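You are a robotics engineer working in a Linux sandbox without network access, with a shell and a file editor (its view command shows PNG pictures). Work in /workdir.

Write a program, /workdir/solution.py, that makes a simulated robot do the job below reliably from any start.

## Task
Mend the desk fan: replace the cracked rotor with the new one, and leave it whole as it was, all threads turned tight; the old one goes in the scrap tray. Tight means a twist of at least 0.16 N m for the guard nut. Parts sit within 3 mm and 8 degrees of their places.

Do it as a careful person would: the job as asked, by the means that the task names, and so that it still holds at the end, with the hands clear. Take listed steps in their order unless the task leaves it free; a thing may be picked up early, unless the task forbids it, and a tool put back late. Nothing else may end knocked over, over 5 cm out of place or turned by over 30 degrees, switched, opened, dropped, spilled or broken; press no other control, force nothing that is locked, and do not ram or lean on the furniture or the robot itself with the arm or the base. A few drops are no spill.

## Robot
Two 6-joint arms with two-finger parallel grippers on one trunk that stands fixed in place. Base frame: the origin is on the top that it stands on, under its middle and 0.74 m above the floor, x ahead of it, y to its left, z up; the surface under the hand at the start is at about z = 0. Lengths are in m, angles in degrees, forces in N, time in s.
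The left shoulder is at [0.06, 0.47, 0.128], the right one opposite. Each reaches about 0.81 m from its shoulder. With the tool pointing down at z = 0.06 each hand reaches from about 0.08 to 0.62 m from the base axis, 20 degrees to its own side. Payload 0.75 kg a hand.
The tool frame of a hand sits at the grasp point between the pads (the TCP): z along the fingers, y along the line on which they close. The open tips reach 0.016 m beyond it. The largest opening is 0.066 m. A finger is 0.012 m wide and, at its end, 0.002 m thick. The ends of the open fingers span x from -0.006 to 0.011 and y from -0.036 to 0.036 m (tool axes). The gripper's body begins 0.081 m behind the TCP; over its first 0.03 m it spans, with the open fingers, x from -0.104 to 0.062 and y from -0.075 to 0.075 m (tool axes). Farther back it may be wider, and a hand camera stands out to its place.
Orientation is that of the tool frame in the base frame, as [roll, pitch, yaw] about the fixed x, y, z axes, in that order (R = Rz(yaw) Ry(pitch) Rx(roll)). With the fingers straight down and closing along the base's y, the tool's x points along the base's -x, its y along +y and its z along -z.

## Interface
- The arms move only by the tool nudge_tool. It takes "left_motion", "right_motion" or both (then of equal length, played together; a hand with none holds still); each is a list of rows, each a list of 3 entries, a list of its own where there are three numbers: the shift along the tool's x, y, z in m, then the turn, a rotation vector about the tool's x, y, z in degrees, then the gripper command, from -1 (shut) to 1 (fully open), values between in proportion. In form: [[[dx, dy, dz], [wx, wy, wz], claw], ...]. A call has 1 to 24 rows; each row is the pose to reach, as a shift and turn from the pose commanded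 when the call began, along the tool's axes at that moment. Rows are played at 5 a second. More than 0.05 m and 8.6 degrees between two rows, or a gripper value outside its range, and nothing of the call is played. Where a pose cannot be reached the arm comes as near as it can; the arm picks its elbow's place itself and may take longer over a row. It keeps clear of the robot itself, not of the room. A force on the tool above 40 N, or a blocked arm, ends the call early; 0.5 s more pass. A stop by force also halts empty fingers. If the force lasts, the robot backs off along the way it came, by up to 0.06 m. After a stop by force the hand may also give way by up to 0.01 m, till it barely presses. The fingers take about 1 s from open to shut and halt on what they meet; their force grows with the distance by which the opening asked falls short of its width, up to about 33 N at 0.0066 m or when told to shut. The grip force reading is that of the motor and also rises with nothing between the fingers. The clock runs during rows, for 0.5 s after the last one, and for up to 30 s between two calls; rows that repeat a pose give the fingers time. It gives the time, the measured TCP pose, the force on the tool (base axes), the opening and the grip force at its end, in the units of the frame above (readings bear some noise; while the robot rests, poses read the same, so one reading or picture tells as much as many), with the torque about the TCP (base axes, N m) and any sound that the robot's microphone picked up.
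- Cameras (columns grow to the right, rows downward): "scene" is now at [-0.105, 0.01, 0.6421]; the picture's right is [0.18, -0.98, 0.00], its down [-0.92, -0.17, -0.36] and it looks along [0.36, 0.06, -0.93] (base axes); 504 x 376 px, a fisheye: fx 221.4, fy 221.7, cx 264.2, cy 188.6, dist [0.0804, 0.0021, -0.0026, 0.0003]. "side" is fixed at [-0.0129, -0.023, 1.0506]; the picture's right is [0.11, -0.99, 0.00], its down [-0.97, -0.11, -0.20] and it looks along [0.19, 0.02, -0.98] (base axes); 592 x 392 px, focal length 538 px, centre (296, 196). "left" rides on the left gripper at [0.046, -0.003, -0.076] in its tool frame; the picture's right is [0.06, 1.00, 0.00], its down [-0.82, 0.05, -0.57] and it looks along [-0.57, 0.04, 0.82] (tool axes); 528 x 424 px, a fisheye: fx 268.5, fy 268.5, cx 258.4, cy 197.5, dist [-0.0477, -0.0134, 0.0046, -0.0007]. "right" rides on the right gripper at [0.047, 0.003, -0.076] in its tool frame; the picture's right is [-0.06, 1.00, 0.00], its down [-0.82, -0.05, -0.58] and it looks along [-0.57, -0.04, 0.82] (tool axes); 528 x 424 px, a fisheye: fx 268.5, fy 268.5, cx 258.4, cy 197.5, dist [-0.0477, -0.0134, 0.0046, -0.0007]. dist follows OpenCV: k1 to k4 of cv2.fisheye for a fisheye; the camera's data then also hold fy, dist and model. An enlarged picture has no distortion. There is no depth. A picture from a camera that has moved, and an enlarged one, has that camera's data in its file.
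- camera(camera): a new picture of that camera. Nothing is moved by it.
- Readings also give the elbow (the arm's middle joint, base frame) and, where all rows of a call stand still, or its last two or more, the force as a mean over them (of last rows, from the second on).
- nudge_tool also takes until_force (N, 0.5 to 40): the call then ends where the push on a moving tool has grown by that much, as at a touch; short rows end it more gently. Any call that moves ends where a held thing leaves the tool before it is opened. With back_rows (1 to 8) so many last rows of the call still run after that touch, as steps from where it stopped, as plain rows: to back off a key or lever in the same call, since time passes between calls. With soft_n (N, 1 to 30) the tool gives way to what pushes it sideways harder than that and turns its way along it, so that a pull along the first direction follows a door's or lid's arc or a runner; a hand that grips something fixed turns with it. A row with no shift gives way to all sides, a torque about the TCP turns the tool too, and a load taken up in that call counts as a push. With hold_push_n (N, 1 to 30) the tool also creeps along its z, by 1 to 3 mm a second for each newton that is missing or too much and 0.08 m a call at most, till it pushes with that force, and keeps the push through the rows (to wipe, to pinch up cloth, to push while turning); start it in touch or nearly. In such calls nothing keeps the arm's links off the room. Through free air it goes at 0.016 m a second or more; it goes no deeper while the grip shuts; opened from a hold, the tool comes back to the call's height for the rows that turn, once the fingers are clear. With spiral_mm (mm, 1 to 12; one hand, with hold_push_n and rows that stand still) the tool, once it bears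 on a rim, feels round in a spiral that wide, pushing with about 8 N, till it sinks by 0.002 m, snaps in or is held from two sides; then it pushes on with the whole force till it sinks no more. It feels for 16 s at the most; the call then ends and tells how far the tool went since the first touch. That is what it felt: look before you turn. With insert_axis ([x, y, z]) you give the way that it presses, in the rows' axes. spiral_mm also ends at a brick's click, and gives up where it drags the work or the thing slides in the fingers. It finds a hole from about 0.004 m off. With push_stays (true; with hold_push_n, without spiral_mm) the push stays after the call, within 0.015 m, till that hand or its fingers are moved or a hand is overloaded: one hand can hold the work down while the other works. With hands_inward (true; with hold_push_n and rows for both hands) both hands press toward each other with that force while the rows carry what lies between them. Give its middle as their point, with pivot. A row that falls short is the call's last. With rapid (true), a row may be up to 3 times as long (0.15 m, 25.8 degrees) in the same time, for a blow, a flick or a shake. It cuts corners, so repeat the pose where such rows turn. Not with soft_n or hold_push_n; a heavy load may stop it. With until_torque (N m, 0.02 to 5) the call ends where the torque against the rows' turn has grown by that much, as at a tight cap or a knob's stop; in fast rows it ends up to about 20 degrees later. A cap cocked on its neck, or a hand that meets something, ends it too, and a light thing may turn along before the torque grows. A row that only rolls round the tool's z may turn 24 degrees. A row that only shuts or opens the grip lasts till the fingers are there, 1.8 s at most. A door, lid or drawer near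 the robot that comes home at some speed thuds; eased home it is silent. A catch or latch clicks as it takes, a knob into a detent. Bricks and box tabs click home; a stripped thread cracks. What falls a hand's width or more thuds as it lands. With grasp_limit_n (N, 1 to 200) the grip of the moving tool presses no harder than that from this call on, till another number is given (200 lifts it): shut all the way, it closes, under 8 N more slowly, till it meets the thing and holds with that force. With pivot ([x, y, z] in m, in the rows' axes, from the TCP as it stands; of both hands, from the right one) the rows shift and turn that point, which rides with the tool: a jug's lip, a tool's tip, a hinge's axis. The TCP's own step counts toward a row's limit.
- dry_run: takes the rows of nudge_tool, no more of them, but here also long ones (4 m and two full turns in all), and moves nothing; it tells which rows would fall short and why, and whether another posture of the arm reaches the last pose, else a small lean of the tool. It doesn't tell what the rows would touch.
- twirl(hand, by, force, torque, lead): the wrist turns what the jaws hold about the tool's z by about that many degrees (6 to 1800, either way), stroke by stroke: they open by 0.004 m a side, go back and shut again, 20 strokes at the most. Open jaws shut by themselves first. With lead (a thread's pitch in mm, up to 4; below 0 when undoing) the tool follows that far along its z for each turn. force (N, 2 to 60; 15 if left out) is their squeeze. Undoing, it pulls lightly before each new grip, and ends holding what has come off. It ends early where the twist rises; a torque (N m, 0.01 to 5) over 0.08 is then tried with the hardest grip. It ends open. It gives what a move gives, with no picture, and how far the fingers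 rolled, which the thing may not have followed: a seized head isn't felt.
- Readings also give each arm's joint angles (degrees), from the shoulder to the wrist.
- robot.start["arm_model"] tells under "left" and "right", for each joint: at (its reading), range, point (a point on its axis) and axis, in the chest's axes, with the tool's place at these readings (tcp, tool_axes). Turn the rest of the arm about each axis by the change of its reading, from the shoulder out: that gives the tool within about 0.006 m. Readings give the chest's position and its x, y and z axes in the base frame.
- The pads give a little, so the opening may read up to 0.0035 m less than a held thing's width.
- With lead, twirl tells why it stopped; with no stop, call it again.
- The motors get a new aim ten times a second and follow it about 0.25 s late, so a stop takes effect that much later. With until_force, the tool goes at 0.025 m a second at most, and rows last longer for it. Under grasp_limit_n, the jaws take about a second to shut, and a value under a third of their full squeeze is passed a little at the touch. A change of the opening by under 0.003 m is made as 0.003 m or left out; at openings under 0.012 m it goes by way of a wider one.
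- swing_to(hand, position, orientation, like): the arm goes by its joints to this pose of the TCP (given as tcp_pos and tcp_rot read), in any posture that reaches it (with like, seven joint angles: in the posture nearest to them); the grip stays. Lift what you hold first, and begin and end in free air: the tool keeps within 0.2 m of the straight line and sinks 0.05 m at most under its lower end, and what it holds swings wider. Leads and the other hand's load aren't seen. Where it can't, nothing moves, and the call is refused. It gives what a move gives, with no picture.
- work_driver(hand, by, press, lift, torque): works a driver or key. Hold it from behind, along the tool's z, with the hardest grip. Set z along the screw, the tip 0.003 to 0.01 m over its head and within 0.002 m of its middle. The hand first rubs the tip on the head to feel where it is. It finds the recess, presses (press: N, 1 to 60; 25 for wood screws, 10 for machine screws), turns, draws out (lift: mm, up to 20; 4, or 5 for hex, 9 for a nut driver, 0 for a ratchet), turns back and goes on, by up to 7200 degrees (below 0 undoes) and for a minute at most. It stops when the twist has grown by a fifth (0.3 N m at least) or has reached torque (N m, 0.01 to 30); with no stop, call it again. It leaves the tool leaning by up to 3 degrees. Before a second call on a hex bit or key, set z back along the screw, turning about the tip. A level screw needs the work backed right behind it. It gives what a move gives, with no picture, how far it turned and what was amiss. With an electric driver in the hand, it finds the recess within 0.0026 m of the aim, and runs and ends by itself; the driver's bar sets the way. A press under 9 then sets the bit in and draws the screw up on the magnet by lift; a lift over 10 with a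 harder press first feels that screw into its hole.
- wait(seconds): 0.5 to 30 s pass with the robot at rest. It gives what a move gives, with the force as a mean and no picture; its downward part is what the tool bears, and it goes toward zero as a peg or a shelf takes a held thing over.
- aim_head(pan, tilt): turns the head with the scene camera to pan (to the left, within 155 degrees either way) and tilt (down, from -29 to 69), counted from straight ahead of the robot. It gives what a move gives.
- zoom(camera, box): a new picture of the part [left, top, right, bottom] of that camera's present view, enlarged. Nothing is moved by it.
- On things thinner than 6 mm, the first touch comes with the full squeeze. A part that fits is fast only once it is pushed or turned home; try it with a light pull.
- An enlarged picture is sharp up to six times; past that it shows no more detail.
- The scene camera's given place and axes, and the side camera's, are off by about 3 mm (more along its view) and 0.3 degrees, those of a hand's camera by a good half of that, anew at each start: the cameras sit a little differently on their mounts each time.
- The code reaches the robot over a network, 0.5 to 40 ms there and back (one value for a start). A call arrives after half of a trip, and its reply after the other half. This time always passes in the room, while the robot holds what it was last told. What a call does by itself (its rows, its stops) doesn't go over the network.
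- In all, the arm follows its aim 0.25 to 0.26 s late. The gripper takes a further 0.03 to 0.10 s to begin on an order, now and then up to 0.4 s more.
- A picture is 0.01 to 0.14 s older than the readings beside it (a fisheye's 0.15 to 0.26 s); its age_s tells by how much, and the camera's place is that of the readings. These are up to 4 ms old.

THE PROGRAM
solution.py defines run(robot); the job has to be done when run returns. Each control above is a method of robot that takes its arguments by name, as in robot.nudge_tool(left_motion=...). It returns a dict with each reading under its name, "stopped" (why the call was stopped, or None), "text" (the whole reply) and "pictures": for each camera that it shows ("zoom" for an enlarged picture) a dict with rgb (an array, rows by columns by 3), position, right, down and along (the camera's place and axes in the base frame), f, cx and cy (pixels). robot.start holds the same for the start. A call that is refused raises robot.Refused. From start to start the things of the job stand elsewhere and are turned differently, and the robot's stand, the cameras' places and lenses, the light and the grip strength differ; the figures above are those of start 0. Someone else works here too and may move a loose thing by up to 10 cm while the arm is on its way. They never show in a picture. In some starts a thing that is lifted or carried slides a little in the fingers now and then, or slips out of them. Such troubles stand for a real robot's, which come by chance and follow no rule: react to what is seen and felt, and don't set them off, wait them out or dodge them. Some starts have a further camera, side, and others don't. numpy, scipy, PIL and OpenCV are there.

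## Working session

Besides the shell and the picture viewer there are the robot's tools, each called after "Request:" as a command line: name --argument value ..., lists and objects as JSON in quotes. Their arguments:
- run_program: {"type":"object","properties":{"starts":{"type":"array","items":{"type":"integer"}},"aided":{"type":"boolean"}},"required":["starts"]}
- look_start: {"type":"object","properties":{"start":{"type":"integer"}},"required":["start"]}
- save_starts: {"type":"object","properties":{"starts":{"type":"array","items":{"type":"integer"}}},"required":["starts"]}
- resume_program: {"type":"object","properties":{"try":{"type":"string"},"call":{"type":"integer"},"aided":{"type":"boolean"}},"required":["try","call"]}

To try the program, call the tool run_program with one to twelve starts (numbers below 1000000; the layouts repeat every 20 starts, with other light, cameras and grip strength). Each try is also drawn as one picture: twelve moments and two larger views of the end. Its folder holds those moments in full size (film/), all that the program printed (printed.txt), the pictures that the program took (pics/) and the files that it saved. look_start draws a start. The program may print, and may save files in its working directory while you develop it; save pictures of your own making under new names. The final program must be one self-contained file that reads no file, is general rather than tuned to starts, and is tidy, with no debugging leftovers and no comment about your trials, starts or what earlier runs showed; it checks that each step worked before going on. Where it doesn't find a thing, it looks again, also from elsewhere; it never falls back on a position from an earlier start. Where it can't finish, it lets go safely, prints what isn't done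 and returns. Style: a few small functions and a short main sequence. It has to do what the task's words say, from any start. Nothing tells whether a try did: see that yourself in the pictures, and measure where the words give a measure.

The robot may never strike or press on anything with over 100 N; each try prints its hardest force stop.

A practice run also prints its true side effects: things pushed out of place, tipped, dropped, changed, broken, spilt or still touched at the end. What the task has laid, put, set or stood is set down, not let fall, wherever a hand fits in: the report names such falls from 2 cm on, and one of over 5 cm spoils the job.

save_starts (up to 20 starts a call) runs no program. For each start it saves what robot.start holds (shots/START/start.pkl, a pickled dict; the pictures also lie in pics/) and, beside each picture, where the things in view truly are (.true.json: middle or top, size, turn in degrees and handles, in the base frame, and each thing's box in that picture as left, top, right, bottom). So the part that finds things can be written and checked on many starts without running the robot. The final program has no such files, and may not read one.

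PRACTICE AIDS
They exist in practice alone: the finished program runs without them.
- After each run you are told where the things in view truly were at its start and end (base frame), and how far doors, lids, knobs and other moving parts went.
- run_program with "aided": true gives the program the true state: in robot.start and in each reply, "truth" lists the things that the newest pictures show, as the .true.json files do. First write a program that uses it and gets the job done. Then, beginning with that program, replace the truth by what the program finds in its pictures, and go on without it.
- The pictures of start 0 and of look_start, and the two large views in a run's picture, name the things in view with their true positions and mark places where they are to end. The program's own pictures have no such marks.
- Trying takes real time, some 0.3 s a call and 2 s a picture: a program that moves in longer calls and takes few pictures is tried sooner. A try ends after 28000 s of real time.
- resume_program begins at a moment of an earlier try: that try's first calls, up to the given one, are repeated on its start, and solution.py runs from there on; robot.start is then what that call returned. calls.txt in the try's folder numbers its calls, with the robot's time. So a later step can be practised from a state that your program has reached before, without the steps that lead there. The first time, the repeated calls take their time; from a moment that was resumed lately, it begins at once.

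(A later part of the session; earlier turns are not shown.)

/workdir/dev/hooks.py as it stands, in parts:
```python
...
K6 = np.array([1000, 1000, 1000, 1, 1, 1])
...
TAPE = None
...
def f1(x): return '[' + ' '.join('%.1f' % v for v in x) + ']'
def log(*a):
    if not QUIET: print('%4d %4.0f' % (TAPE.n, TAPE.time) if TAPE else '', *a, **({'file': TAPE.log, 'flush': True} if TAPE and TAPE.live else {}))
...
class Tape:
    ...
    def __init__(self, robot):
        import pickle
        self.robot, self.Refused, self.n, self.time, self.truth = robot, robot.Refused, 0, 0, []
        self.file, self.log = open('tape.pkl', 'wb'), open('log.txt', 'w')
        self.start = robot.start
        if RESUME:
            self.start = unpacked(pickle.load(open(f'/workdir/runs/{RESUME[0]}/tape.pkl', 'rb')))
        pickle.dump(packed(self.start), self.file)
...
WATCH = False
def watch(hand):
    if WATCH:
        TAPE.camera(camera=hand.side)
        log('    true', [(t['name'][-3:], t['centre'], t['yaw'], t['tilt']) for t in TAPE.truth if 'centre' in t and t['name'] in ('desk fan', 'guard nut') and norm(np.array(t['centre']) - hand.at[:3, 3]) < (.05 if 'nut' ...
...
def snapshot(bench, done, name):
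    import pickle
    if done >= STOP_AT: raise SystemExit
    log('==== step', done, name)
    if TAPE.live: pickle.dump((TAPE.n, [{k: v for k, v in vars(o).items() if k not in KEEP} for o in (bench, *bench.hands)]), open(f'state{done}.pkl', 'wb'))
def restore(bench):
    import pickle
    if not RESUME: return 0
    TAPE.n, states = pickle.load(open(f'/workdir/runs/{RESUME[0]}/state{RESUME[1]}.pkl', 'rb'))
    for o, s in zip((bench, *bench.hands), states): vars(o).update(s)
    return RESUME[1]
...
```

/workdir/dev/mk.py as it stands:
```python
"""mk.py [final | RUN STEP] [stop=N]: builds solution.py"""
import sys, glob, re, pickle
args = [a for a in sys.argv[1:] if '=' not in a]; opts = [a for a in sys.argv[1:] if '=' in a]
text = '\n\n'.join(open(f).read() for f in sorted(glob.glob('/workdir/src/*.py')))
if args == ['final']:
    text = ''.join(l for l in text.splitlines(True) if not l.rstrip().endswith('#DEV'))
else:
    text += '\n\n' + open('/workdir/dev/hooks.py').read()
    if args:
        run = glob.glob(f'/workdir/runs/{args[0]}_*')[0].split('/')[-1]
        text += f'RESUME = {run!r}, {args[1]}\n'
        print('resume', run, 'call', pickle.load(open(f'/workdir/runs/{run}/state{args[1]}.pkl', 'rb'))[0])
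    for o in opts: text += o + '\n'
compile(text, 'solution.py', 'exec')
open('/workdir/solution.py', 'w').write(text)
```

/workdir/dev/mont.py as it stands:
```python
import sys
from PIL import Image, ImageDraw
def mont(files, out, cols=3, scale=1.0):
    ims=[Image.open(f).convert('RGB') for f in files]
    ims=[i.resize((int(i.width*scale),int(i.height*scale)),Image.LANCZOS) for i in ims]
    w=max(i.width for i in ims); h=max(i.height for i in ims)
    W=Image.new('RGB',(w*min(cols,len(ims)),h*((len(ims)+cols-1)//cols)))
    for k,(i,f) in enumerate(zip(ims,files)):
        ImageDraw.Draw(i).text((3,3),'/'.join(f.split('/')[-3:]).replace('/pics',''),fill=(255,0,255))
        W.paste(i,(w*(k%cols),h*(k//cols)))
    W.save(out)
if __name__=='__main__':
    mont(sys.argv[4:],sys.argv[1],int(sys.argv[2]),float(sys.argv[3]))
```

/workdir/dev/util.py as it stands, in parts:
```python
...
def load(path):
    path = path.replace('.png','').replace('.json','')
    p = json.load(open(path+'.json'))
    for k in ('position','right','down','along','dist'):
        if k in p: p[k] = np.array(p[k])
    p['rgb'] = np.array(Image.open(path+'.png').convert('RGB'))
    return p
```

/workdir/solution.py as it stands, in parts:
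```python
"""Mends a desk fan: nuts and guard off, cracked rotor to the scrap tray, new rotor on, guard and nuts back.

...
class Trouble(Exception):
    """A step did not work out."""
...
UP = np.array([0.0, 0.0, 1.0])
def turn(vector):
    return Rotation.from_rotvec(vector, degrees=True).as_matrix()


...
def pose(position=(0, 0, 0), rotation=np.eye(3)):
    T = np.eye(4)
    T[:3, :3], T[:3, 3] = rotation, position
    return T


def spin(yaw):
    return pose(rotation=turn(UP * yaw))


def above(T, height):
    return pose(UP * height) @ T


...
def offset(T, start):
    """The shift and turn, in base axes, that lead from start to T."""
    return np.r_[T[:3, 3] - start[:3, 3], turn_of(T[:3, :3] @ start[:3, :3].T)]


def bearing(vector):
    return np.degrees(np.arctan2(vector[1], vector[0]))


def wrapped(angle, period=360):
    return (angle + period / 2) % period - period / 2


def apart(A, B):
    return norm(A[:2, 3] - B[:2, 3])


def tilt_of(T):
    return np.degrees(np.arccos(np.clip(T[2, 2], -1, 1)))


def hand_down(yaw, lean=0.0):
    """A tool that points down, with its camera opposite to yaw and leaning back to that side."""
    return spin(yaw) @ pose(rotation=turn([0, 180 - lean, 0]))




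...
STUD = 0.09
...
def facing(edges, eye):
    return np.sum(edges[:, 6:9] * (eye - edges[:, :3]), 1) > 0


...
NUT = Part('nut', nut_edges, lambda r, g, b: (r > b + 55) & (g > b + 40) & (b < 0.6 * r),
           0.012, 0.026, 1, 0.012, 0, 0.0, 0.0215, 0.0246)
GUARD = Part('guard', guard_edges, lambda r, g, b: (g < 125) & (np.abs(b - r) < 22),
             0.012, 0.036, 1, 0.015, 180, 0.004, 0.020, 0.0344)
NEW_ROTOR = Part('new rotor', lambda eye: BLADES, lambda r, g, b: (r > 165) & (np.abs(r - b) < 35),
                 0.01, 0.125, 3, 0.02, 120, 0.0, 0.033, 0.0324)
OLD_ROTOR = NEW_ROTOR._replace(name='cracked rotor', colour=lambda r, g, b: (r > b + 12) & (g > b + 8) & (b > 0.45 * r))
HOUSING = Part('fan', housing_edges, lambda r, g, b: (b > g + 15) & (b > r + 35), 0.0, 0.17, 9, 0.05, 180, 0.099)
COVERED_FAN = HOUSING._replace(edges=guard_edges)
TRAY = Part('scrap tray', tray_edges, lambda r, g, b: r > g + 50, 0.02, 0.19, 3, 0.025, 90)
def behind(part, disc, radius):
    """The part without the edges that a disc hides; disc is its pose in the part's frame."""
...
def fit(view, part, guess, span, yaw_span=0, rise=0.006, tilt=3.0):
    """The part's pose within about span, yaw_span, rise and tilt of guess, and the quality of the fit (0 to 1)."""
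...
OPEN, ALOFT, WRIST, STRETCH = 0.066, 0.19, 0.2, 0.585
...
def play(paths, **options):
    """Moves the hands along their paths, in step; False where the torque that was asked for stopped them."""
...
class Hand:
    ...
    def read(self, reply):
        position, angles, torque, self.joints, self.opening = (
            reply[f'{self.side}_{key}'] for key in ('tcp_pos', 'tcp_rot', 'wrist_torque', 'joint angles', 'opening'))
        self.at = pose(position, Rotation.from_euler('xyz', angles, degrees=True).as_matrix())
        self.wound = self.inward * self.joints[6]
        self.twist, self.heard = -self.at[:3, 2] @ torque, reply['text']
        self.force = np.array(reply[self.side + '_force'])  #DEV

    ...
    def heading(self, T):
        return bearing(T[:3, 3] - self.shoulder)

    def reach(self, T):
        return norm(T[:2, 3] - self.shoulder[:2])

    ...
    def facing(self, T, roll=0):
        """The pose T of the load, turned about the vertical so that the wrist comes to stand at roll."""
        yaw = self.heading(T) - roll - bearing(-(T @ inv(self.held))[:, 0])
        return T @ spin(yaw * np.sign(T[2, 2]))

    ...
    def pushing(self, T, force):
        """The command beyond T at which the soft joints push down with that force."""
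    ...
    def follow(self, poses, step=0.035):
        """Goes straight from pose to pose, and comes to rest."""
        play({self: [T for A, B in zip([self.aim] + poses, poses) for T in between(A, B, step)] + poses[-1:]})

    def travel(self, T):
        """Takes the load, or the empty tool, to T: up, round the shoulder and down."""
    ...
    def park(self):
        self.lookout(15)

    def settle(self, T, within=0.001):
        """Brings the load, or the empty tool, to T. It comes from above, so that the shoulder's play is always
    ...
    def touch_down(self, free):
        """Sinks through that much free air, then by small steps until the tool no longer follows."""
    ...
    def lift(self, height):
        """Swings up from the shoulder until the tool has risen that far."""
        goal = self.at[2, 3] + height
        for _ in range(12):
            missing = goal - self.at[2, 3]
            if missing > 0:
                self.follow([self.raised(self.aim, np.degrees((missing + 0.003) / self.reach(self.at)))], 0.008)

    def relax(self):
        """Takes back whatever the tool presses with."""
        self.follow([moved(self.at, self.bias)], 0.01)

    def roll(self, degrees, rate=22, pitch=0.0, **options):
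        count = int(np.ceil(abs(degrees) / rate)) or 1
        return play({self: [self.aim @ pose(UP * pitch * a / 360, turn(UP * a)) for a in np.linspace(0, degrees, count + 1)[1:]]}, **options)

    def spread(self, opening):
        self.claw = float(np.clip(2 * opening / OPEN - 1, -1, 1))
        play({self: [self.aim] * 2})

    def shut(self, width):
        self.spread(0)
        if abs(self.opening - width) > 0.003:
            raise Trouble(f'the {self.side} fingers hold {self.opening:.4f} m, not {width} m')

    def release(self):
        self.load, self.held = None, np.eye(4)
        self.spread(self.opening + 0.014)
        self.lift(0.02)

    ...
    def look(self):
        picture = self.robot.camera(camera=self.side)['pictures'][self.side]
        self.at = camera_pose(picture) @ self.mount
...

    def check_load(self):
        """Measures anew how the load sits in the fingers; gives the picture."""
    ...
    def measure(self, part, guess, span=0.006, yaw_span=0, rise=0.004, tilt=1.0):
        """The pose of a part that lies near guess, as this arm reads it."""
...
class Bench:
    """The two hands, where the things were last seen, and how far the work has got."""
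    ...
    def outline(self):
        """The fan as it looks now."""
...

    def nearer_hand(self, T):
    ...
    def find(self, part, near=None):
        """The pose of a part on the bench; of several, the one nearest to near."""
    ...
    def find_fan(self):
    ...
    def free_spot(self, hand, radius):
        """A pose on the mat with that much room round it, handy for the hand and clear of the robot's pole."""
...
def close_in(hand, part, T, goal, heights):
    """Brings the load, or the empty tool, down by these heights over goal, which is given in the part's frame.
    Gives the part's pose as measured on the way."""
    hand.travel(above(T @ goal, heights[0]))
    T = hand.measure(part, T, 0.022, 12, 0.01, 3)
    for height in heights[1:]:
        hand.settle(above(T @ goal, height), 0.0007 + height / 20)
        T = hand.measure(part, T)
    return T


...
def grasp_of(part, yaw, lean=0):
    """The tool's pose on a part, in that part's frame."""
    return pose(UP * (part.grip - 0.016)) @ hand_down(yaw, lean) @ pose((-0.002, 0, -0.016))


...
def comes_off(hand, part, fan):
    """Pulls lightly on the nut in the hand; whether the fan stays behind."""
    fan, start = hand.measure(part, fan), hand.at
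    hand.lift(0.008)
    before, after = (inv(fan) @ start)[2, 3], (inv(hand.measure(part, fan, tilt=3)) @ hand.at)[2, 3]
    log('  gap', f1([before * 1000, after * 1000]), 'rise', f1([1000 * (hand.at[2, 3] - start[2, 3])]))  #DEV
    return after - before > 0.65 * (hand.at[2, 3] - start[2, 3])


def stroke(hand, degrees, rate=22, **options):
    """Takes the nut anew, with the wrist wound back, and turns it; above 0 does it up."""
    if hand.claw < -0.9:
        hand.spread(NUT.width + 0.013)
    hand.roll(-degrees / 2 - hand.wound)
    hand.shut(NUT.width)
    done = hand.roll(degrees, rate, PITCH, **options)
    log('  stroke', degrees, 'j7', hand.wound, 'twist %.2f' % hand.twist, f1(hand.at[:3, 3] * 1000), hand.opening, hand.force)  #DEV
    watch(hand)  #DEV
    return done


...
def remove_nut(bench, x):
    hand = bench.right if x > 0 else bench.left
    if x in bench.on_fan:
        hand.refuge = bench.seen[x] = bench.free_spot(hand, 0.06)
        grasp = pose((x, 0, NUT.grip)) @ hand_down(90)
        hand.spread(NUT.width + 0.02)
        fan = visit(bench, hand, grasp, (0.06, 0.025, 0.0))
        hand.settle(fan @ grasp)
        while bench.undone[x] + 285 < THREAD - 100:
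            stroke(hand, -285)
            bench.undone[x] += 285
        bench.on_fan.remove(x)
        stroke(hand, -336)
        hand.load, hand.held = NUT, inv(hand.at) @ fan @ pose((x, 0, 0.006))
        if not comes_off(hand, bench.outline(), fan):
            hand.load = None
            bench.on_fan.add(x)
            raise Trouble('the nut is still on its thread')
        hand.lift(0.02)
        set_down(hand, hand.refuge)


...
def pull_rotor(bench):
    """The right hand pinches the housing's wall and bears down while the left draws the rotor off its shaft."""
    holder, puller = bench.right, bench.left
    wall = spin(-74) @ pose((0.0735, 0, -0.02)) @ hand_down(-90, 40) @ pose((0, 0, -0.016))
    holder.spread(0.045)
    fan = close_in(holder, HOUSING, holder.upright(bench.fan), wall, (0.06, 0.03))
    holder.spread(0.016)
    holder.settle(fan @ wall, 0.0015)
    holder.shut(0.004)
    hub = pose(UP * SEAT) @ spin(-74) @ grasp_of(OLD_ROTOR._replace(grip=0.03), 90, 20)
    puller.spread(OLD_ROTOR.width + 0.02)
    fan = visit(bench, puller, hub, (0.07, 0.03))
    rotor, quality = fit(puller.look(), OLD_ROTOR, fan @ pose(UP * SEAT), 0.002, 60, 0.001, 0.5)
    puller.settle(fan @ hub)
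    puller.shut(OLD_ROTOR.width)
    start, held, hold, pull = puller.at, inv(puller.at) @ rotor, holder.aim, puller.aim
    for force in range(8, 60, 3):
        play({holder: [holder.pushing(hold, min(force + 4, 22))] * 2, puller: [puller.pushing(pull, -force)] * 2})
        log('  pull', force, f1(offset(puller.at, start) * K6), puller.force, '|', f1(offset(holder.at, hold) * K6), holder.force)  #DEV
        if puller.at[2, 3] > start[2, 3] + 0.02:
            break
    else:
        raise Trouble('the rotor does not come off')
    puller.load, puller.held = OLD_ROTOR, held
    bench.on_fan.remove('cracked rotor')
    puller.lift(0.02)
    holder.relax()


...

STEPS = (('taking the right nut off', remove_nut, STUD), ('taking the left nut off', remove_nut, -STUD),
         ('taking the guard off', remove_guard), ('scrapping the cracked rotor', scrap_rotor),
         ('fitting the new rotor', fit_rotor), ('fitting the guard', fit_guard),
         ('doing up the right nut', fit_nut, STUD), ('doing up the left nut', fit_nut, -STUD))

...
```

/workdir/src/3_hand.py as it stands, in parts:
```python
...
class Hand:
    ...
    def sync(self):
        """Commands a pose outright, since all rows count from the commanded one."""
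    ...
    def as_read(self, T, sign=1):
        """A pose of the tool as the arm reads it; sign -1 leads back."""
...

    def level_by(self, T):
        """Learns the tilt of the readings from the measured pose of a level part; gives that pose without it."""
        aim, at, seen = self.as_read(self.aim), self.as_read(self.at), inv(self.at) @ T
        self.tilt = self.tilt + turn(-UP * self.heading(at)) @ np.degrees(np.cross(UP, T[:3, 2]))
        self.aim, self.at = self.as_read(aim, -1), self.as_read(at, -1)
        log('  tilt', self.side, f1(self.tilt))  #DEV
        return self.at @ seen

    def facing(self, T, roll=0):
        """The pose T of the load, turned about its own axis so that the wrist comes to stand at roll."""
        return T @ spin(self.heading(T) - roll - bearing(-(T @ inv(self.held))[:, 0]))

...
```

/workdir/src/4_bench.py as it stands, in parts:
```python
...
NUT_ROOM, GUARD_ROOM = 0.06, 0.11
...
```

```bash
cd /workdir && cat > src/5_steps.py <<'EOF'
# ---------------------------------------------------------------- Handling

PITCH, THREAD = 0.001, 2180  # of the studs: m a turn, and degrees from free to tight
TIGHT = 0.27  # the twist to read on a nut: 0.16 N m, the wrist's friction and a margin
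SEAT = pose(UP * -0.034)  # the rotor's pose in the fan's frame


def close_in(hand, part, T, goal, heights):
    """Brings the load, or the empty tool, down by these heights over goal, which is given in the part's frame.
    Gives the part's pose as measured on the way."""
    hand.travel(above(T @ goal, heights[0]))
    T = hand.measure(part, T, 0.025, 12, 0.012, 4)
    if part.period:
        T = hand.level_by(T)
    for height in heights[1:]:
        hand.settle(above(T @ goal, height), 0.0007 + height / 20)
        T = hand.measure(part, T)
    return T


def grasp_of(part, lean=0):
    """The tool's pose on a part, in that part's frame."""
    return pose(UP * (part.grip - 0.016)) @ hand_down(90, lean) @ pose((-0.002, 0, -0.016))


def take(hand, part, T, grasp):
    hand.settle(T @ grasp)
    hand.shut(part.width)
    hand.load, hand.held = part, inv(hand.at) @ T


def pick_up(hand, part, T, lean=0):
    askew = hand.heading(T) - bearing(T[:, 1])
    hand.refuge = T = T @ spin(askew - wrapped(askew, part.period or 1))
    grasp = grasp_of(part, lean)
    hand.spread(part.width + 0.022)
    take(hand, part, close_in(hand, part, T, grasp, (0.06, 0.02)), grasp)
    hand.lift(0.02)
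    hand.check_load()


def set_down(hand, spot):
    T = hand.facing(spot)
    hand.travel(above(T, 0.05))
    hand.settle(above(T, 0.022), 0.004)
    hand.touch_down()
    log('  down', f1(offset(hand.at @ hand.held, T) * K6), hand.force)  #DEV
    hand.release()
    watch(hand, True)  #DEV
    hand.park()


def clear_away(hand):
    """Stands whatever the hand still holds at its refuge, and parks the hand."""
    if hand.load and hand.opening > hand.load.width - 0.004:
        hand.relax()
        hand.lift(0.03)
        set_down(hand, hand.refuge)
    else:
        hand.release()
        hand.sync()
        hand.park()


def misfit(hand, part, fan, goal):
    """How far the load is from goal in the fan's frame: aside, above and tilted."""
    T = inv(hand.measure(part, fan) @ goal) @ hand.at @ hand.held
    log('  misfit', f1(offset(T, np.eye(4)) * K6), hand.force)  #DEV
    return norm(T[:2, 3]), T[2, 3], tilt_of(T)


def comes_off(hand, part, fan):
    """Pulls lightly on the nut in the hand; whether the fan stays behind."""
    fan, start, aim = hand.measure(part, fan, 0.012, 12), hand.at, hand.aim
    hand.lift(0.006)
    before, after = (inv(fan) @ start)[2, 3], (inv(hand.measure(part, above(fan, 0.003), tilt=3)) @ hand.at)[2, 3]
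    log('  gap', f1([before * 1000, after * 1000]), 'rise', f1([1000 * (hand.at[2, 3] - start[2, 3])]), hand.force)  #DEV
    watch(hand, True)  #DEV
    if after - before > 0.65 * (hand.at[2, 3] - start[2, 3]):
        return True
    hand.follow([aim], 0.005)
    return False


def stroke(hand, degrees, rate=22, **options):
    """Takes the nut anew, with the wrist wound back, and turns it; above 0 does it up. Gives the turn made."""
    if hand.claw == -1:
        hand.spread(NUT.width + 0.013)
    hand.roll(-degrees / 2 - hand.wound)
    hand.shut(NUT.width)
    start = hand.wound
    hand.roll(degrees, rate, PITCH, **options)
    log('  stroke', degrees, 'j7', hand.wound, 'twist %.2f' % hand.twist, f1(hand.at[:3, 3] * 1000), hand.opening, hand.force)  #DEV
    watch(hand)  #DEV
    return hand.wound - start


def tighten(hand):
    """Turns on by small steps; whether the twist has come up to TIGHT."""
    for _ in range(15):
        hand.roll(2)
        log('  tighten', hand.wound, 'twist %.2f' % hand.twist, hand.opening)  #DEV
        if hand.twist > TIGHT:
            return True
    return False


# ---------------------------------------------------------------- The steps

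def remove_nut(bench, x):
    hand = bench.right if x > 0 else bench.left
    if x in bench.on_fan:
        hand.refuge = bench.seen[x] = bench.free_spot(hand, NUT_ROOM)
        grasp = pose((x, 0, NUT.grip)) @ hand_down(90)
        hand.spread(NUT.width + 0.02)
        fan = close_in(hand, bench.outline(), bench.fan, grasp, (0.06, 0.025, 0.0))
        hand.settle(fan @ grasp)
        while bench.undone[x] < THREAD - 220:
            bench.undone[x] -= stroke(hand, -min(285, THREAD - 185 - bench.undone[x]))
        stroke(hand, -336)
        hand.load, hand.held = NUT, inv(hand.at) @ fan @ pose((x, 0, 0.006))
        bench.on_fan.remove(x)
        if not comes_off(hand, bench.outline(), fan):
            hand.load = None
            bench.on_fan.add(x)
            raise Trouble('the nut is still on its thread')
        hand.lift(0.02)
        set_down(hand, hand.refuge)
    bench.seen[x] = bench.find(NUT, bench.seen[x])


def remove_guard(bench):
    hand = bench.nearer_hand(bench.fan)
    if 'guard' in bench.on_fan:
        hand.refuge = bench.seen['guard'] = above(bench.free_spot(hand, GUARD_ROOM), GUARD.rest)
        grasp = grasp_of(GUARD)
        hand.spread(GUARD.width + 0.022)
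        take(hand, GUARD, close_in(hand, COVERED_FAN, bench.fan, grasp, (0.06, 0.02)), grasp)
        bench.on_fan.remove('guard')
        hand.lift(0.03)
        set_down(hand, hand.refuge)
    bench.seen['guard'] = bench.find(GUARD, bench.seen['guard'])


def pull_rotor(bench):
    """The right hand pinches the housing's wall and bears down while the left draws the rotor off its shaft."""
    holder, puller = bench.right, bench.left
    wall = spin(-68) @ pose((0.0735, -0.009, -0.02)) @ hand_down(-90, 40) @ pose((0, 0, -0.016))
    holder.spread(0.045)
    fan = close_in(holder, HOUSING, bench.fan, wall, (0.06, 0.03))
    holder.spread(0.016)
    holder.settle(fan @ wall, 0.0015)
    holder.shut(0.004)
    watch(holder, True)  #DEV
    hub = SEAT @ spin(-74) @ grasp_of(OLD_ROTOR, 20)
    puller.spread(OLD_ROTOR.width + 0.02)
    fan = close_in(puller, HOUSING, bench.fan, hub, (0.07, 0.03))
    rotor = puller.measure(OLD_ROTOR, fan @ SEAT, 0.002, 60, 0.001, 0.5)
    puller.settle(fan @ hub)
    puller.shut(OLD_ROTOR.width)
    start, hold, pull = puller.at, holder.aim, puller.aim
    for force in range(8, 50, 3):
        play({holder: [holder.pushing(hold, min(force + 4, 17))] * 2, puller: [puller.pushing(pull, -force)] * 2})
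        log('  pull', force, f1(offset(puller.at, start) * K6), puller.force, '|', f1(offset(holder.at, hold) * K6), holder.force)  #DEV
        if 'pop' in puller.heard or (puller.at - start)[2, 3] - (holder.at - hold)[2, 3] > 0.008:
            break
    else:
        raise Trouble('the rotor does not come off')
    puller.load, puller.held = OLD_ROTOR, inv(start) @ rotor
    bench.on_fan.remove('cracked rotor')
    puller.follow([above(pull, 0.03)], 0.01)
    log('  popped', f1(offset(puller.at, start) * K6), puller.force)  #DEV
    holder.release()
    holder.follow([holder.aim @ pose(-UP * 0.04)])
    holder.park()
    puller.lift(start[2, 3] + 0.045 - puller.at[2, 3])


def scrap_rotor(bench):
    hand = bench.left
    hand.refuge = above(bench.find(TRAY), 0.004)
    if 'cracked rotor' in bench.on_fan:
        pull_rotor(bench)
    elif apart(bench.find(OLD_ROTOR), hand.refuge) > 0.03:
        pick_up(hand, OLD_ROTOR, bench.find(OLD_ROTOR))
    else:
        return
    set_down(hand, above(bench.find(TRAY), 0.004))
    if apart(bench.find(OLD_ROTOR, hand.refuge), bench.find(TRAY)) > 0.03:
        raise Trouble('the cracked rotor is not in the tray')


def fit_rotor(bench):
    hand = bench.right
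    pick_up(hand, NEW_ROTOR, bench.find(NEW_ROTOR), np.clip(150 * (hand.reach(bench.fan) - 0.5), 0, 20))
    seat = inv(bench.fan) @ hand.facing(bench.fan @ SEAT)
    fan = close_in(hand, HOUSING, bench.fan, seat, (0.075, 0.04, 0.026))
    hand.settle(above(fan @ seat, 0.023), 0.0006)
    misfit(hand, HOUSING, fan, seat)  #DEV
    hand.touch_down()
    if misfit(hand, HOUSING, fan, seat)[1] > 0.012:
        raise Trouble('the rotor has missed the shaft')
    start = hand.aim
    for force in range(3, 30, 3):
        hand.follow([hand.pushing(start, force)], 0.004)
        log('  press', force, f1(offset(hand.at @ hand.held, fan @ seat) * K6), hand.force)  #DEV
        if 'snap' in hand.heard:
            break
    misfit(hand, HOUSING, fan, seat)
    rotor = hand.at @ hand.held
    hand.release()
    view = hand.look()  #DEV
    log('  rel', f1(offset(inv(fit(view, HOUSING, fan, 0.006, 0, 0.004, 1)[0]) @ fit(view, NEW_ROTOR, rotor, 0.006, 12, 0.004, 1)[0], seat) * K6))  #DEV


def fit_guard(bench):
    hand = bench.nearer_hand(bench.fan)
    hand.spread(OPEN)
    fan = close_in(hand, HOUSING, bench.fan, grasp_of(GUARD), (0.06, 0.02))
    tilt = hand.tilt
    hand.park()
    pick_up(hand, GUARD, bench.find(GUARD, bench.seen['guard']))
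    hand.tilt = tilt
    hand.travel(above(fan, 0.05))
    for height in (0.03, 0.015, 0.015):
        view = hand.check_load()
        fit(view, HOUSING, fan, 0.006, 0, 0.002, 1)  #DEV
        hand.settle(above(fan, height), 0.0005 + height / 100)
    fit(hand.check_load(), HOUSING, fan, 0.006, 0, 0.002, 1)  #DEV
    hand.touch_down()
    hand.check_load()
    log('  rel', f1(offset(hand.at @ hand.held, fan) * K6), hand.force)  #DEV
    hand.release()
    bench.on_fan.add('guard')
    log('  rel', f1(offset(hand.measure(GUARD, fan), fan) * K6))  #DEV


def start_nut(bench, hand, x):
    """Sets the nut on its stud and gives it its first turn."""
    pick_up(hand, NUT, bench.find(NUT, bench.seen[x]))
    stud = pose((x, 0, 0.006))
    across = hand.heading(bench.fan @ stud) - bearing(bench.fan[:, 1])
    fan = close_in(hand, bench.outline(), bench.fan, inv(bench.fan) @ hand.facing(bench.fan @ stud, across), (0.06, 0.03, 0.015))
    stud = inv(fan) @ hand.facing(fan @ stud, -166)
    hand.roll(-166 - hand.wound)
    for height in (0.015, 0.007):
        hand.settle(above(fan @ stud, height), 0.0006)
        fan = hand.measure(bench.outline(), fan, rise=0.0005, tilt=0.3)
    hand.settle(above(fan @ stud, 0.006), 0.0005)
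    hand.touch_down()
    hand.follow([hand.pushing(hand.aim, 2)], 0.003)
    misfit(hand, bench.outline(), fan, stud)
    watch(hand, True)  #DEV
    hand.roll(166 - hand.wound, 10, PITCH)
    if comes_off(hand, bench.outline(), fan):
        raise Trouble('the nut has missed its thread')
    hand.relax()
    hand.load, hand.held = None, np.eye(4)
    bench.on_fan.add(x)
    bench.undone[x] = THREAD - 332
    return fan


def fit_nut(bench, x):
    hand = bench.right if x > 0 else bench.left
    fan = start_nut(bench, hand, x)
    while bench.undone[x] > -500:
        turned = stroke(hand, 280, 12, until_torque=0.14)
        bench.undone[x] -= turned
        if turned < 270 and tighten(hand):
            break
    log('  undone', bench.undone[x])  #DEV
    hand.release()
    hand.measure(bench.outline(), fan, 0.015, 12)


STEPS = (('taking the right nut off', remove_nut, STUD), ('taking the left nut off', remove_nut, -STUD),
         ('taking the guard off', remove_guard), ('scrapping the cracked rotor', scrap_rotor),
         ('fitting the new rotor', fit_rotor), ('fitting the guard', fit_guard),
         ('doing up the right nut', fit_nut, STUD), ('doing up the left nut', fit_nut, -STUD))


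def run(robot):
    bench = Bench(robot)
    first = restore(bench)  #DEV
    for hand in bench.hands:
        if first: break  #DEV
        hand.sync()
    for done, (name, step, *details) in enumerate(STEPS):
        if done < first: continue  #DEV
        snapshot(bench, done, name)  #DEV
        for hand in bench.hands:
            hand.park()
        bench.find_fan()
        step(bench, *details)
    for hand in bench.hands:
        hand.park()
EOF
python3 - <<'EOF'
p='/workdir/dev/hooks.py'; s=open(p).read()
a=s.index('def watch(hand):'); b=s.index('KEEP =')
s=s[:a]+'''def watch(hand, always=False):
    if (WATCH or always) and TAPE.aided:
        TAPE.camera(camera=hand.side)
        log('    true', [(t['name'][-5:], t['centre'], t['yaw'], t['tilt']) for t in TAPE.truth if 'centre' in t and 'goal' not in t['name'] and (t['name'] == 'desk fan' or norm(np.array(t['centre']) - hand.at[:3, 3]) < .08)])
'''+s[b:]
s=s.replace("        self.start = robot.start\n","        self.start = robot.start; self.aided = 'truth' in robot.start\n")
open(p,'w').write(s)
p='/workdir/dev/mk.py'; s=open(p).read()
s=s.replace("f'/workdir/runs/{args[0]}_*'","f'/workdir/runs/{args[0]}*'")
open(p,'w').write(s)
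EOF
python3 dev/mk.py && wc solution.py
```

```text
 1071  6080 48612 solution.py
```

```bash
cd /workdir && python3 - <<'EOF'
p='/workdir/src/3_hand.py'; s=open(p).read()
a=s.index('    def level_by(self, T):'); b=s.index('    def facing(self, T, roll=0):')
s=s[:a]+'''    def set_tilt(self, tilt):
        aim, at, self.tilt = self.as_read(self.aim), self.as_read(self.at), tilt
        self.aim, self.at = self.as_read(aim, -1), self.as_read(at, -1)
        log('  tilt', self.side, f1(self.tilt))  #DEV

    def level_by(self, T):
        """Learns the tilt of the readings from the measured pose of a level part; gives that pose without it."""
        seen = inv(self.at) @ T
        self.set_tilt(self.tilt + turn(-UP * self.heading(self.at)) @ np.degrees(np.cross(UP, T[:3, 2])))
        return self.at @ seen

'''+s[b:]
open(p,'w').write(s)
p='/workdir/src/5_steps.py'; s=open(p).read()
s=s.replace("    hand.tilt = tilt\n","    hand.set_tilt(tilt)\n")
open(p,'w').write(s)
EOF
python3 dev/mk.py
```

```text
(no output)
```

Request:
run_program --starts '[1,0,5,19]' --aided true

```text
start 1: the program ran to its end; ended at 353 s after 216 calls; force stops 0; side effects: df body is still touched; df worn is still touched; picture: runs/033_start1/film.png
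truly, at the start (base frame, m): desk fan middle [0.292, 0.001, 0.053], turned -127.0 degrees; fan guard middle [0.292, 0.001, 0.104], turned -127.0 degrees; new rotor middle [0.252, -0.238, 0.014], turned -105.0 degrees; guard nut middle [0.346, 0.073, 0.106], turned -127.0 degrees; guard nut middle [0.237, -0.07, 0.106], turned -127.0 degrees; cracked rotor middle [0.289, 0.001, 0.078], turned -127.0 degrees; scrap tray top [0.26, 0.326, 0.004], turned -105.0 degrees; scrap tray middle [0.26, 0.326, 0.015], turned -105.0 degrees; leaflet middle [0.596, 0.017, 0.133], turned -92.0 degrees
truly, at the end (base frame, m): desk fan middle [0.282, 0.008, 0.053], turned -123.0 degrees; fan guard middle [0.12, 0.155, 0.009], turned -174.0 degrees; new rotor middle [0.252, -0.238, 0.014], turned -105.0 degrees; guard nut middle [0.471, 0.387, 0.008], turned -84.0 degrees; guard nut middle [0.126, -0.145, 0.008], turned -123.0 degrees; cracked rotor middle [0.28, 0.007, 0.078], turned -123.0 degrees; scrap tray top [0.26, 0.326, 0.004], turned -105.0 degrees; scrap tray middle [0.26, 0.326, 0.015], turned -105.0 degrees; leaflet middle [0.596, 0.017, 0.133], turned -92.0 degrees
CRASH 213 <run_path>.Trouble: the right hand is blocked

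start 0: the program ran to its end; ended at 399 s after 262 calls; force stops 0; side effects: none; picture: runs/033_start0/film.png
truly, at the start (base frame, m): desk fan middle [0.182, -0.021, 0.053], turned -96.0 degrees; fan guard middle [0.182, -0.021, 0.104], turned -96.0 degrees; new rotor middle [0.123, -0.294, 0.014], turned -73.0 degrees; guard nut middle [0.192, 0.068, 0.106], turned -96.0 degrees; guard nut middle [0.172, -0.111, 0.106], turned -96.0 degrees; cracked rotor middle [0.181, -0.023, 0.078], turned -96.0 degrees; scrap tray top [0.172, 0.269, 0.004], turned -82.0 degrees; leaflet middle [0.475, 0.102, 0.133], turned -76.0 degrees; scrap tray middle [0.172, 0.269, 0.015], turned -82.0 degrees
truly, at the end (base frame, m): desk fan middle [0.187, -0.024, 0.053], turned -97.0 degrees; fan guard middle [-0.025, -0.182, 0.009], turned 17.0 degrees; new rotor middle [0.123, -0.294, 0.014], turned -73.0 degrees; guard nut middle [0.033, 0.19, 0.008], turned -138.0 degrees; guard nut middle [0.253, -0.233, 0.008], turned -115.0 degrees; cracked rotor middle [0.182, 0.274, 0.018], turned -72.0 degrees; scrap tray top [0.173, 0.268, 0.004], turned -82.0 degrees; scrap tray middle [0.173, 0.268, 0.015], turned -82.0 degrees; leaflet middle [0.475, 0.102, 0.133], turned -76.0 degrees
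CRASH 259 <run_path>.Trouble: stopped in row 5 (right hand): the arm was blocked (upper arm on something outside); the commanded pose is now the measured one

start 5: the program ran to its end; ended at 353 s after 213 calls; force stops 0; side effects: df body is still touched; picture: runs/033_start5/film.png
truly, at the start (base frame, m): desk fan middle [0.368, -0.021, 0.053], turned -95.0 degrees; fan guard middle [0.368, -0.021, 0.104], turned -95.0 degrees; new rotor middle [0.352, -0.235, 0.014], turned -92.0 degrees; guard nut middle [0.376, 0.069, 0.106], turned -95.0 degrees; guard nut middle [0.361, -0.111, 0.106], turned -95.0 degrees; cracked rotor middle [0.366, -0.022, 0.078], turned -95.0 degrees; scrap tray top [0.219, 0.24, 0.004], turned -83.0 degrees; scrap tray middle [0.219, 0.24, 0.015], turned -83.0 degrees; leaflet middle [0.606, -0.013, 0.133], turned -94.0 degrees
truly, at the end (base frame, m): desk fan middle [0.372, -0.022, 0.053], turned -94.0 degrees; fan guard middle [0.162, -0.098, 0.009], turned -15.0 degrees; new rotor middle [0.352, -0.235, 0.014], turned -92.0 degrees; guard nut middle [0.173, 0.067, 0.008], turned 122.0 degrees; guard nut middle [0.023, -0.189, 0.008], turned -54.0 degrees; cracked rotor middle [0.37, -0.023, 0.078], turned -94.0 degrees; scrap tray top [0.219, 0.24, 0.004], turned -83.0 degrees; leaflet middle [0.606, -0.013, 0.133], turned -94.0 degrees; scrap tray middle [0.219, 0.24, 0.015], turned -83.0 degrees
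CRASH 210 <run_path>.Trouble: the left hand is blocked

start 19: the program ran to its end; ended at 0 s after 4 calls; force stops 0; side effects: none; picture: runs/033_start19/film.png
truly, at the start (base frame, m): desk fan middle [0.203, -0.065, 0.053], turned -51.0 degrees; fan guard middle [0.203, -0.065, 0.104], turned -51.0 degrees; new rotor middle [0.396, -0.297, 0.014], turned 161.0 degrees; guard nut middle [0.147, 0.005, 0.106], turned -51.0 degrees; guard nut middle [0.259, -0.135, 0.106], turned -51.0 degrees; cracked rotor middle [0.203, -0.068, 0.078], turned -51.0 degrees; scrap tray top [0.279, 0.252, 0.004], turned -107.0 degrees; leaflet middle [0.6, -0.002, 0.133], turned -90.0 degrees; scrap tray middle [0.279, 0.252, 0.015], turned -107.0 degrees
truly, at the end (base frame, m): desk fan middle [0.203, -0.065, 0.053], turned -51.0 degrees; fan guard middle [0.203, -0.065, 0.104], turned -51.0 degrees; new rotor middle [0.396, -0.297, 0.014], turned 161.0 degrees; guard nut middle [0.147, 0.005, 0.106], turned -51.0 degrees; guard nut middle [0.259, -0.135, 0.106], turned -51.0 degrees; cracked rotor middle [0.203, -0.068, 0.078], turned -51.0 degrees; scrap tray top [0.279, 0.252, 0.004], turned -107.0 degrees; leaflet middle [0.6, -0.002, 0.133], turned -90.0 degrees; scrap tray middle [0.279, 0.252, 0.015], turned -107.0 degrees
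CRASH 0 Refused: it found no way there; nothing moved
```

```bash
cd /workdir; cat > dev/lg.sh <<'EOF'
#!/bin/bash
# lg.sh RUN [first step]: compact log
sed -n "/==== step ${2:-0}/,\$p" /workdir/runs/$1/log.txt | grep -v '^  File\|^    [a-z~^]\|^Traceback' | sed 's/ sd \[[^]]*\]//' | cut -c1-${3:-200}
EOF
chmod +x dev/lg.sh; dev/lg.sh 033_start0 3; echo; dev/lg.sh 033_start1 3; echo; dev/lg.sh 033_start5 3; grep -h spot runs/033*/log.txt
```

```text
 181  297 ==== step 3 scrapping the cracked rotor
 184  298   fit fan S q 1.00 n 204 d [1.1 0.2 1.2 -0.1 -0.2 -0.0] at [183.5 -19.6 100.2] y-95 t0.2 TRUE [184.0 -21.0 53.0] y-95.0 t0
 187  302   fit scrap tray S q 0.91 n 80 d [1.5 1.9 -6.3 0.8 1.4 9.0] at [178.5 278.9 -6.3] y-81 t1.6 TRUE [172.0 269.0 15.0] y-82.0 t0
 191  311   fit fan r q 0.87 n 122 d [6.9 -6.7 5.3 0.8 -0.8 -2.2] at [190.4 -26.2 104.3] y-97 t1.2 TRUE [184.0 -21.0 53.0] y-95.0 t0
 191  311   tilt right [3.2 -0.5 0.0]
 192  313   settle 1 [-0.1 0.1 -0.1 -0.2 -0.0 -0.2] bias [-0.5 0.6 1.7 0.1 -0.1 -0.1]
 193  313   fit fan r q 0.80 n 83 d [1.4 -0.7 0.6 -0.2 -0.4 0.0] at [191.2 -27.6 103.5] y-97 t0.4 TRUE [184.0 -21.0 53.0] y-95.0 t0
 195  317   settle 1 [-0.1 0.1 0.5 0.1 0.0 -0.1] bias [-0.6 0.7 2.1 0.2 -0.0 -0.2]
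 197  318     true [('k fan', [0.185, -0.023, 0.053], -97.0, 0), ('rotor', [0.183, -0.025, 0.078], -97.0, 0)]
 200  324   fit fan l q 0.83 n 150 d [-1.2 -4.1 8.0 -0.9 -2.7 -6.9] at [182.3 -23.7 107.0] y-102 t2.8 TRUE [185.0 -24.0 53.0] y-97.0 t0
 200  324   tilt left [-4.0 -2.3 0.0]
 203  331   settle 3 [1.0 -0.8 2.0 -0.3 -0.3 -0.2] bias [0.8 -2.1 5.2 -0.7 -0.2 -0.2]
 204  331   fit fan l q 0.88 n 145 d [1.6 -0.9 0.8 0.0 -0.5 0.8] at [181.1 -23.4 107.7] y-101 t0.6 TRUE [185.0 -24.0 53.0] y-97.0 t0
 205  331   fit cracked rotor l q 0.85 n 109 d [0.0 -0.3 0.0 0.1 -0.1 -10.1] at [181.4 -23.6 73.8] y-111 t0.7 TRUE [183.0 -25.0 78.0] y-97.0 t0
 206  333   settle 1 [-0.8 0.5 -0.3 0.1 -0.0 0.1] bias [0.2 -1.7 4.9 -0.6 -0.2 -0.1]
 208  336   pull 8 [-0.1 0.0 0.3 0.1 -0.2 0.2] [-3.4 13.5 -9.2] | [1.5 -0.2 -2.1 -0.3 0.3 -0.2] [ 1.2 -3.6 24. ]
 209  337   pull 11 [-0.3 -0.2 0.4 0.1 -0.3 0.0] [ 0.2  3.8 -5.6] | [1.3 -0.2 -2.3 -0.5 0.5 -0.5] [ 0.9 -4.3 24.4]
 210  338   pull 14 [-0.3 -0.3 0.6 0.0 -0.4 -0.1] [ -5.   17.1 -17.2] | [1.2 -0.5 -2.6 -0.2 0.4 -0.3] [ 2.7 -0.9 31.2]
 211  338   pull 17 [-0.9 -1.4 1.6 -0.2 -0.3 -0.5] [ -5.   15.5 -18.9] | [0.4 -0.8 -3.0 -0.3 0.5 -0.2] [-1.5 -3.7 27.2]
 212  339   pull 20 [-1.1 -2.0 2.3 -0.2 -0.7 -0.6] [ -1.9  11.2 -20.4] | [-0.0 -1.0 -3.2 -0.4 0.4 -0.2] [-1.5 -5.1 26.8]
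 213  340   !! nudge_tool ['heard: pop']
 213  340   pull 23 [3.0 -11.1 25.4 -3.6 -1.1 0.3] [ 2.1 -2.7 -7.5] | [1.8 -1.5 -4.1 -0.5 -0.2 0.0] [ 0.1 -7.6 24.6]
 214  342   popped [-1.5 1.0 23.4 0.6 0.1 0.1] [-3.4 10.7 -4.6]
 228  359   fit scrap tray S q 0.90 n 80 d [1.6 2.1 -6.7 0.7 1.3 9.0] at [178.6 279.1 -6.7] y-81 t1.5 TRUE [172.0 269.0 15.0] y-82.0 t0
 231  368   settle 2 [0.4 0.8 -2.1 0.4 -0.0 0.2] bias [0.9 -0.7 0.5 0.0 -0.1 0.2]
 232  369     sink [3.8] [-1.6 -0.4  7.4]
 233  370     sink [3.8] [0.1 2.  7.1]
 234  370     sink [2.5] [ 0.   2.4 10.7]
 235  371     sink [4.7] [-1.2  0.8 10. ]
 236  372     sink [2.0] [-3.5  2.9 15.6]
 237  373     sink [0.9] [-5.6  7.3 24.6]
 237  373   down [3.3 -5.8 6.5 -1.3 -1.0 -0.2] [-5.6  7.3 24.6]
 243  378     true [('k fan', [0.187, -0.024, 0.053], -97.0, 0), ('rotor', [0.182, 0.274, 0.018], -72.0, 0), (' tray', [0.173, 0.268, 0.015], -82.0, 0)]
 247  384   fit cracked rotor S q 0.83 n 120 d [5.1 1.9 -0.1 -0.1 -0.1 -1.0] at [183.6 280.8 3.9] y-82 t0.1 TRUE [182.0 274.0 18.0] y-72.0 t0
 250  386   fit scrap tray S q 0.86 n 80 d [10.9 10.3 -6.5 0.7 1.3 8.9] at [178.9 278.3 -6.5] y-81 t1.5 TRUE [173.0 268.0 15.0] y-82.0 t0
 250  386 ==== step 4 fitting the new rotor
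 253  387   fit fan S q 1.00 n 204 d [2.7 -2.8 1.3 -0.2 -0.2 -1.8] at [186.2 -22.3 100.3] y-97 t0.2 TRUE [187.0 -24.0 53.0] y-97.0 t0
 256  391   fit new rotor S q 1.00 n 120 d [3.3 -0.3 0.5 -0.2 0.1 7.0] at [123.3 -293.3 0.5] y-83 t0.2 TRUE [123.0 -294.0 14.0] y-73.0 t0
 259  399   !! nudge_tool ['the right upper arm leant on something, up to 46 N', 'hardest press of base, trunk or arm so far: 44 N', 'stopped in row 5 (right hand): the arm was blocked (upper arm on s
 259  399 Traceback (most recent call last):
    _run(TAPE)
                     ~~~~~~~~^^^^^^^^^^^^^^^^^^^^^^^^^^^^^^^^^^^^
                                   @ pose(rotation=turn(twist)))
                                   ^^^^^^^^^^^^^^^^^^^^^^^^^^^^^
                 for heading, reach, z, *twist in np.linspace(a, b, count + 1)] + [T])
                 ^^^^^^^^^^^^^^^^^^^^^^^^^^^^^^^^^^^^^^^^^^^^^^^^^^^^^^^^^^^^^^^^^^^^^
<run_path>.Trouble: stopped in row 5 (right hand): the arm was blocked (upper arm on something outside); the commanded pose is now the measured one


 193  320 ==== step 3 scrapping the cracked rotor
 196  322   fit fan S q 1.00 n 202 d [1.0 0.0 -2.5 0.0 -0.2 0.1] at [287.2 8.5 96.5] y-121 t0.2 TRUE [284.0 9.0 53.0] y-120.0 t0
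 199  325   fit scrap tray S q 0.90 n 80 d [1.5 1.8 -5.1 1.7 0.8 -14.5] at [268.5 329.8 -5.1] y-105 t1.9 TRUE [260.0 326.0 15.0] y-105.0 t0
 203  333   fit fan r q 0.65 n 119 d [8.4 17.1 0.6 -3.3 -1.7 -0.6] at [295.6 25.6 99.6] y-121 t3.7 TRUE [284.0 9.0 53.0] y-120.0 t0
 203  333   tilt right [-1.3 2.9 0.0]
 205  338   settle 2 [0.6 -1.1 1.5 0.1 -0.1 0.0] bias [0.1 2.8 6.2 0.7 -0.3 0.1]
 206  338   fit fan r q 0.61 n 81 d [-3.2 -4.6 -1.2 0.5 -1.2 0.0] at [291.1 23.9 96.8] y-121 t1.3 TRUE [284.0 9.0 53.0] y-120.0 t0
 213  352   settle 5 [-0.4 0.4 -7.2 -0.1 0.3 -0.5] bias [1.7 -0.9 -3.0 -1.1 0.4 -0.2]
 213  352 Traceback (most recent call last):
    _run(TAPE)
<run_path>.Trouble: the right hand is blocked


 185  312 ==== step 3 scrapping the cracked rotor
 188  315   fit fan S q 0.98 n 201 d [2.0 -0.8 -3.7 -0.2 -0.1 -0.2] at [377.5 -27.7 95.3] y-94 t0.2 TRUE [372.0 -22.0 53.0] y-94.0 t0
 191  318   fit scrap tray S q 0.70 n 80 d [-5.3 -4.2 2.1 -0.1 0.1 6.8] at [222.7 233.8 2.1] y-83 t0.2 TRUE [219.0 240.0 15.0] y-83.0 t0
 195  326   fit fan r q 0.87 n 136 d [-2.9 5.3 -2.7 -0.7 -0.1 -1.1] at [374.7 -22.4 96.3] y-96 t0.7 TRUE [372.0 -22.0 53.0] y-94.0 t0
 195  326   tilt right [0.2 0.4 0.0]
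 196  328   settle 1 [0.8 0.6 0.9 0.2 0.0 -0.2] bias [-0.4 1.1 2.3 0.3 -0.0 -0.2]
 197  328   fit fan r q 0.84 n 82 d [0.1 -0.5 0.6 -0.1 0.1 0.0] at [374.7 -22.3 97.1] y-96 t0.2 TRUE [372.0 -22.0 53.0] y-94.0 t0
 199  332   settle 1 [0.5 -1.0 -0.4 -0.2 -0.1 0.1] bias [-0.0 0.4 2.0 0.2 -0.1 -0.1]
 201  333     true [('k fan', [0.372, -0.022, 0.053], -94.0, 0), ('rotor', [0.37, -0.023, 0.078], -94.0, 0)]
 204  339   fit fan l q 0.78 n 154 d [-5.1 3.6 -3.1 0.2 -0.2 -2.1] at [372.4 -24.1 95.9] y-96 t0.3 TRUE [372.0 -22.0 53.0] y-94.0 t0
 204  339   tilt left [1.0 0.1 0.0]
 210  353   settle 5 [-2.2 -1.5 -9.3 -0.1 0.2 0.2] bias [-7.0 -7.0 -3.0 0.3 1.3 1.5]
 210  353 Traceback (most recent call last):
    _run(TAPE)
<run_path>.Trouble: the left hand is blocked

   9   16   spot [-30.0 -188.0 0.0] margin 0.010
   9   16   spot [249.0 -236.0 0.0] margin 0.012
  79  130   spot [-30.0 -188.0 0.0] margin 0.010
  79  130   spot [24.0 190.0 0.0] margin 0.011
 149  249   spot [-30.0 -188.0 0.0] margin 0.010
   9   17   spot [123.0 148.0 0.0] margin 0.010
   9   17   spot [123.0 -146.0 0.0] margin 0.010
  84  143   spot [108.0 157.0 0.0] margin 0.011
  84  143   spot [468.0 388.0 0.0] margin 0.012
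 162  274   spot [114.0 154.0 0.0] margin 0.010
   9   16   spot [159.0 -104.0 0.0] margin 0.010
   9   16   spot [24.0 -191.0 0.0] margin 0.011
  81  140   spot [159.0 -104.0 0.0] margin 0.010
  81  140   spot [174.0 70.0 0.0] margin 0.008
 152  262   spot [162.0 -101.0 0.0] margin 0.011
```

```bash
cd /workdir && python3 dev/mont.py /tmp/m.png 3 0.5 runs/033_start1/fits/0203_fan.jpg runs/033_start1/fits/0206_fan.jpg runs/033_start5/fits/0204_fan.jpg runs/033_start0/fits/0191_fan.jpg runs/033_start0/fits/0193_fan.jpg runs/033_start0/fits/0204_fan.jpg; ls runs/033_start5/pics | tail -8;  python3 dev/mont.py /tmp/m2.png 3 1 $(ls runs/033_start5/pics/*.png | tail -3) $(ls runs/033_start0/pics/*.png | tail -3)
```

```text
237_left.json
237_left.png
244_scene.json
244_scene.png
245_left.json
245_left.png
246_right.json
246_right.png
```

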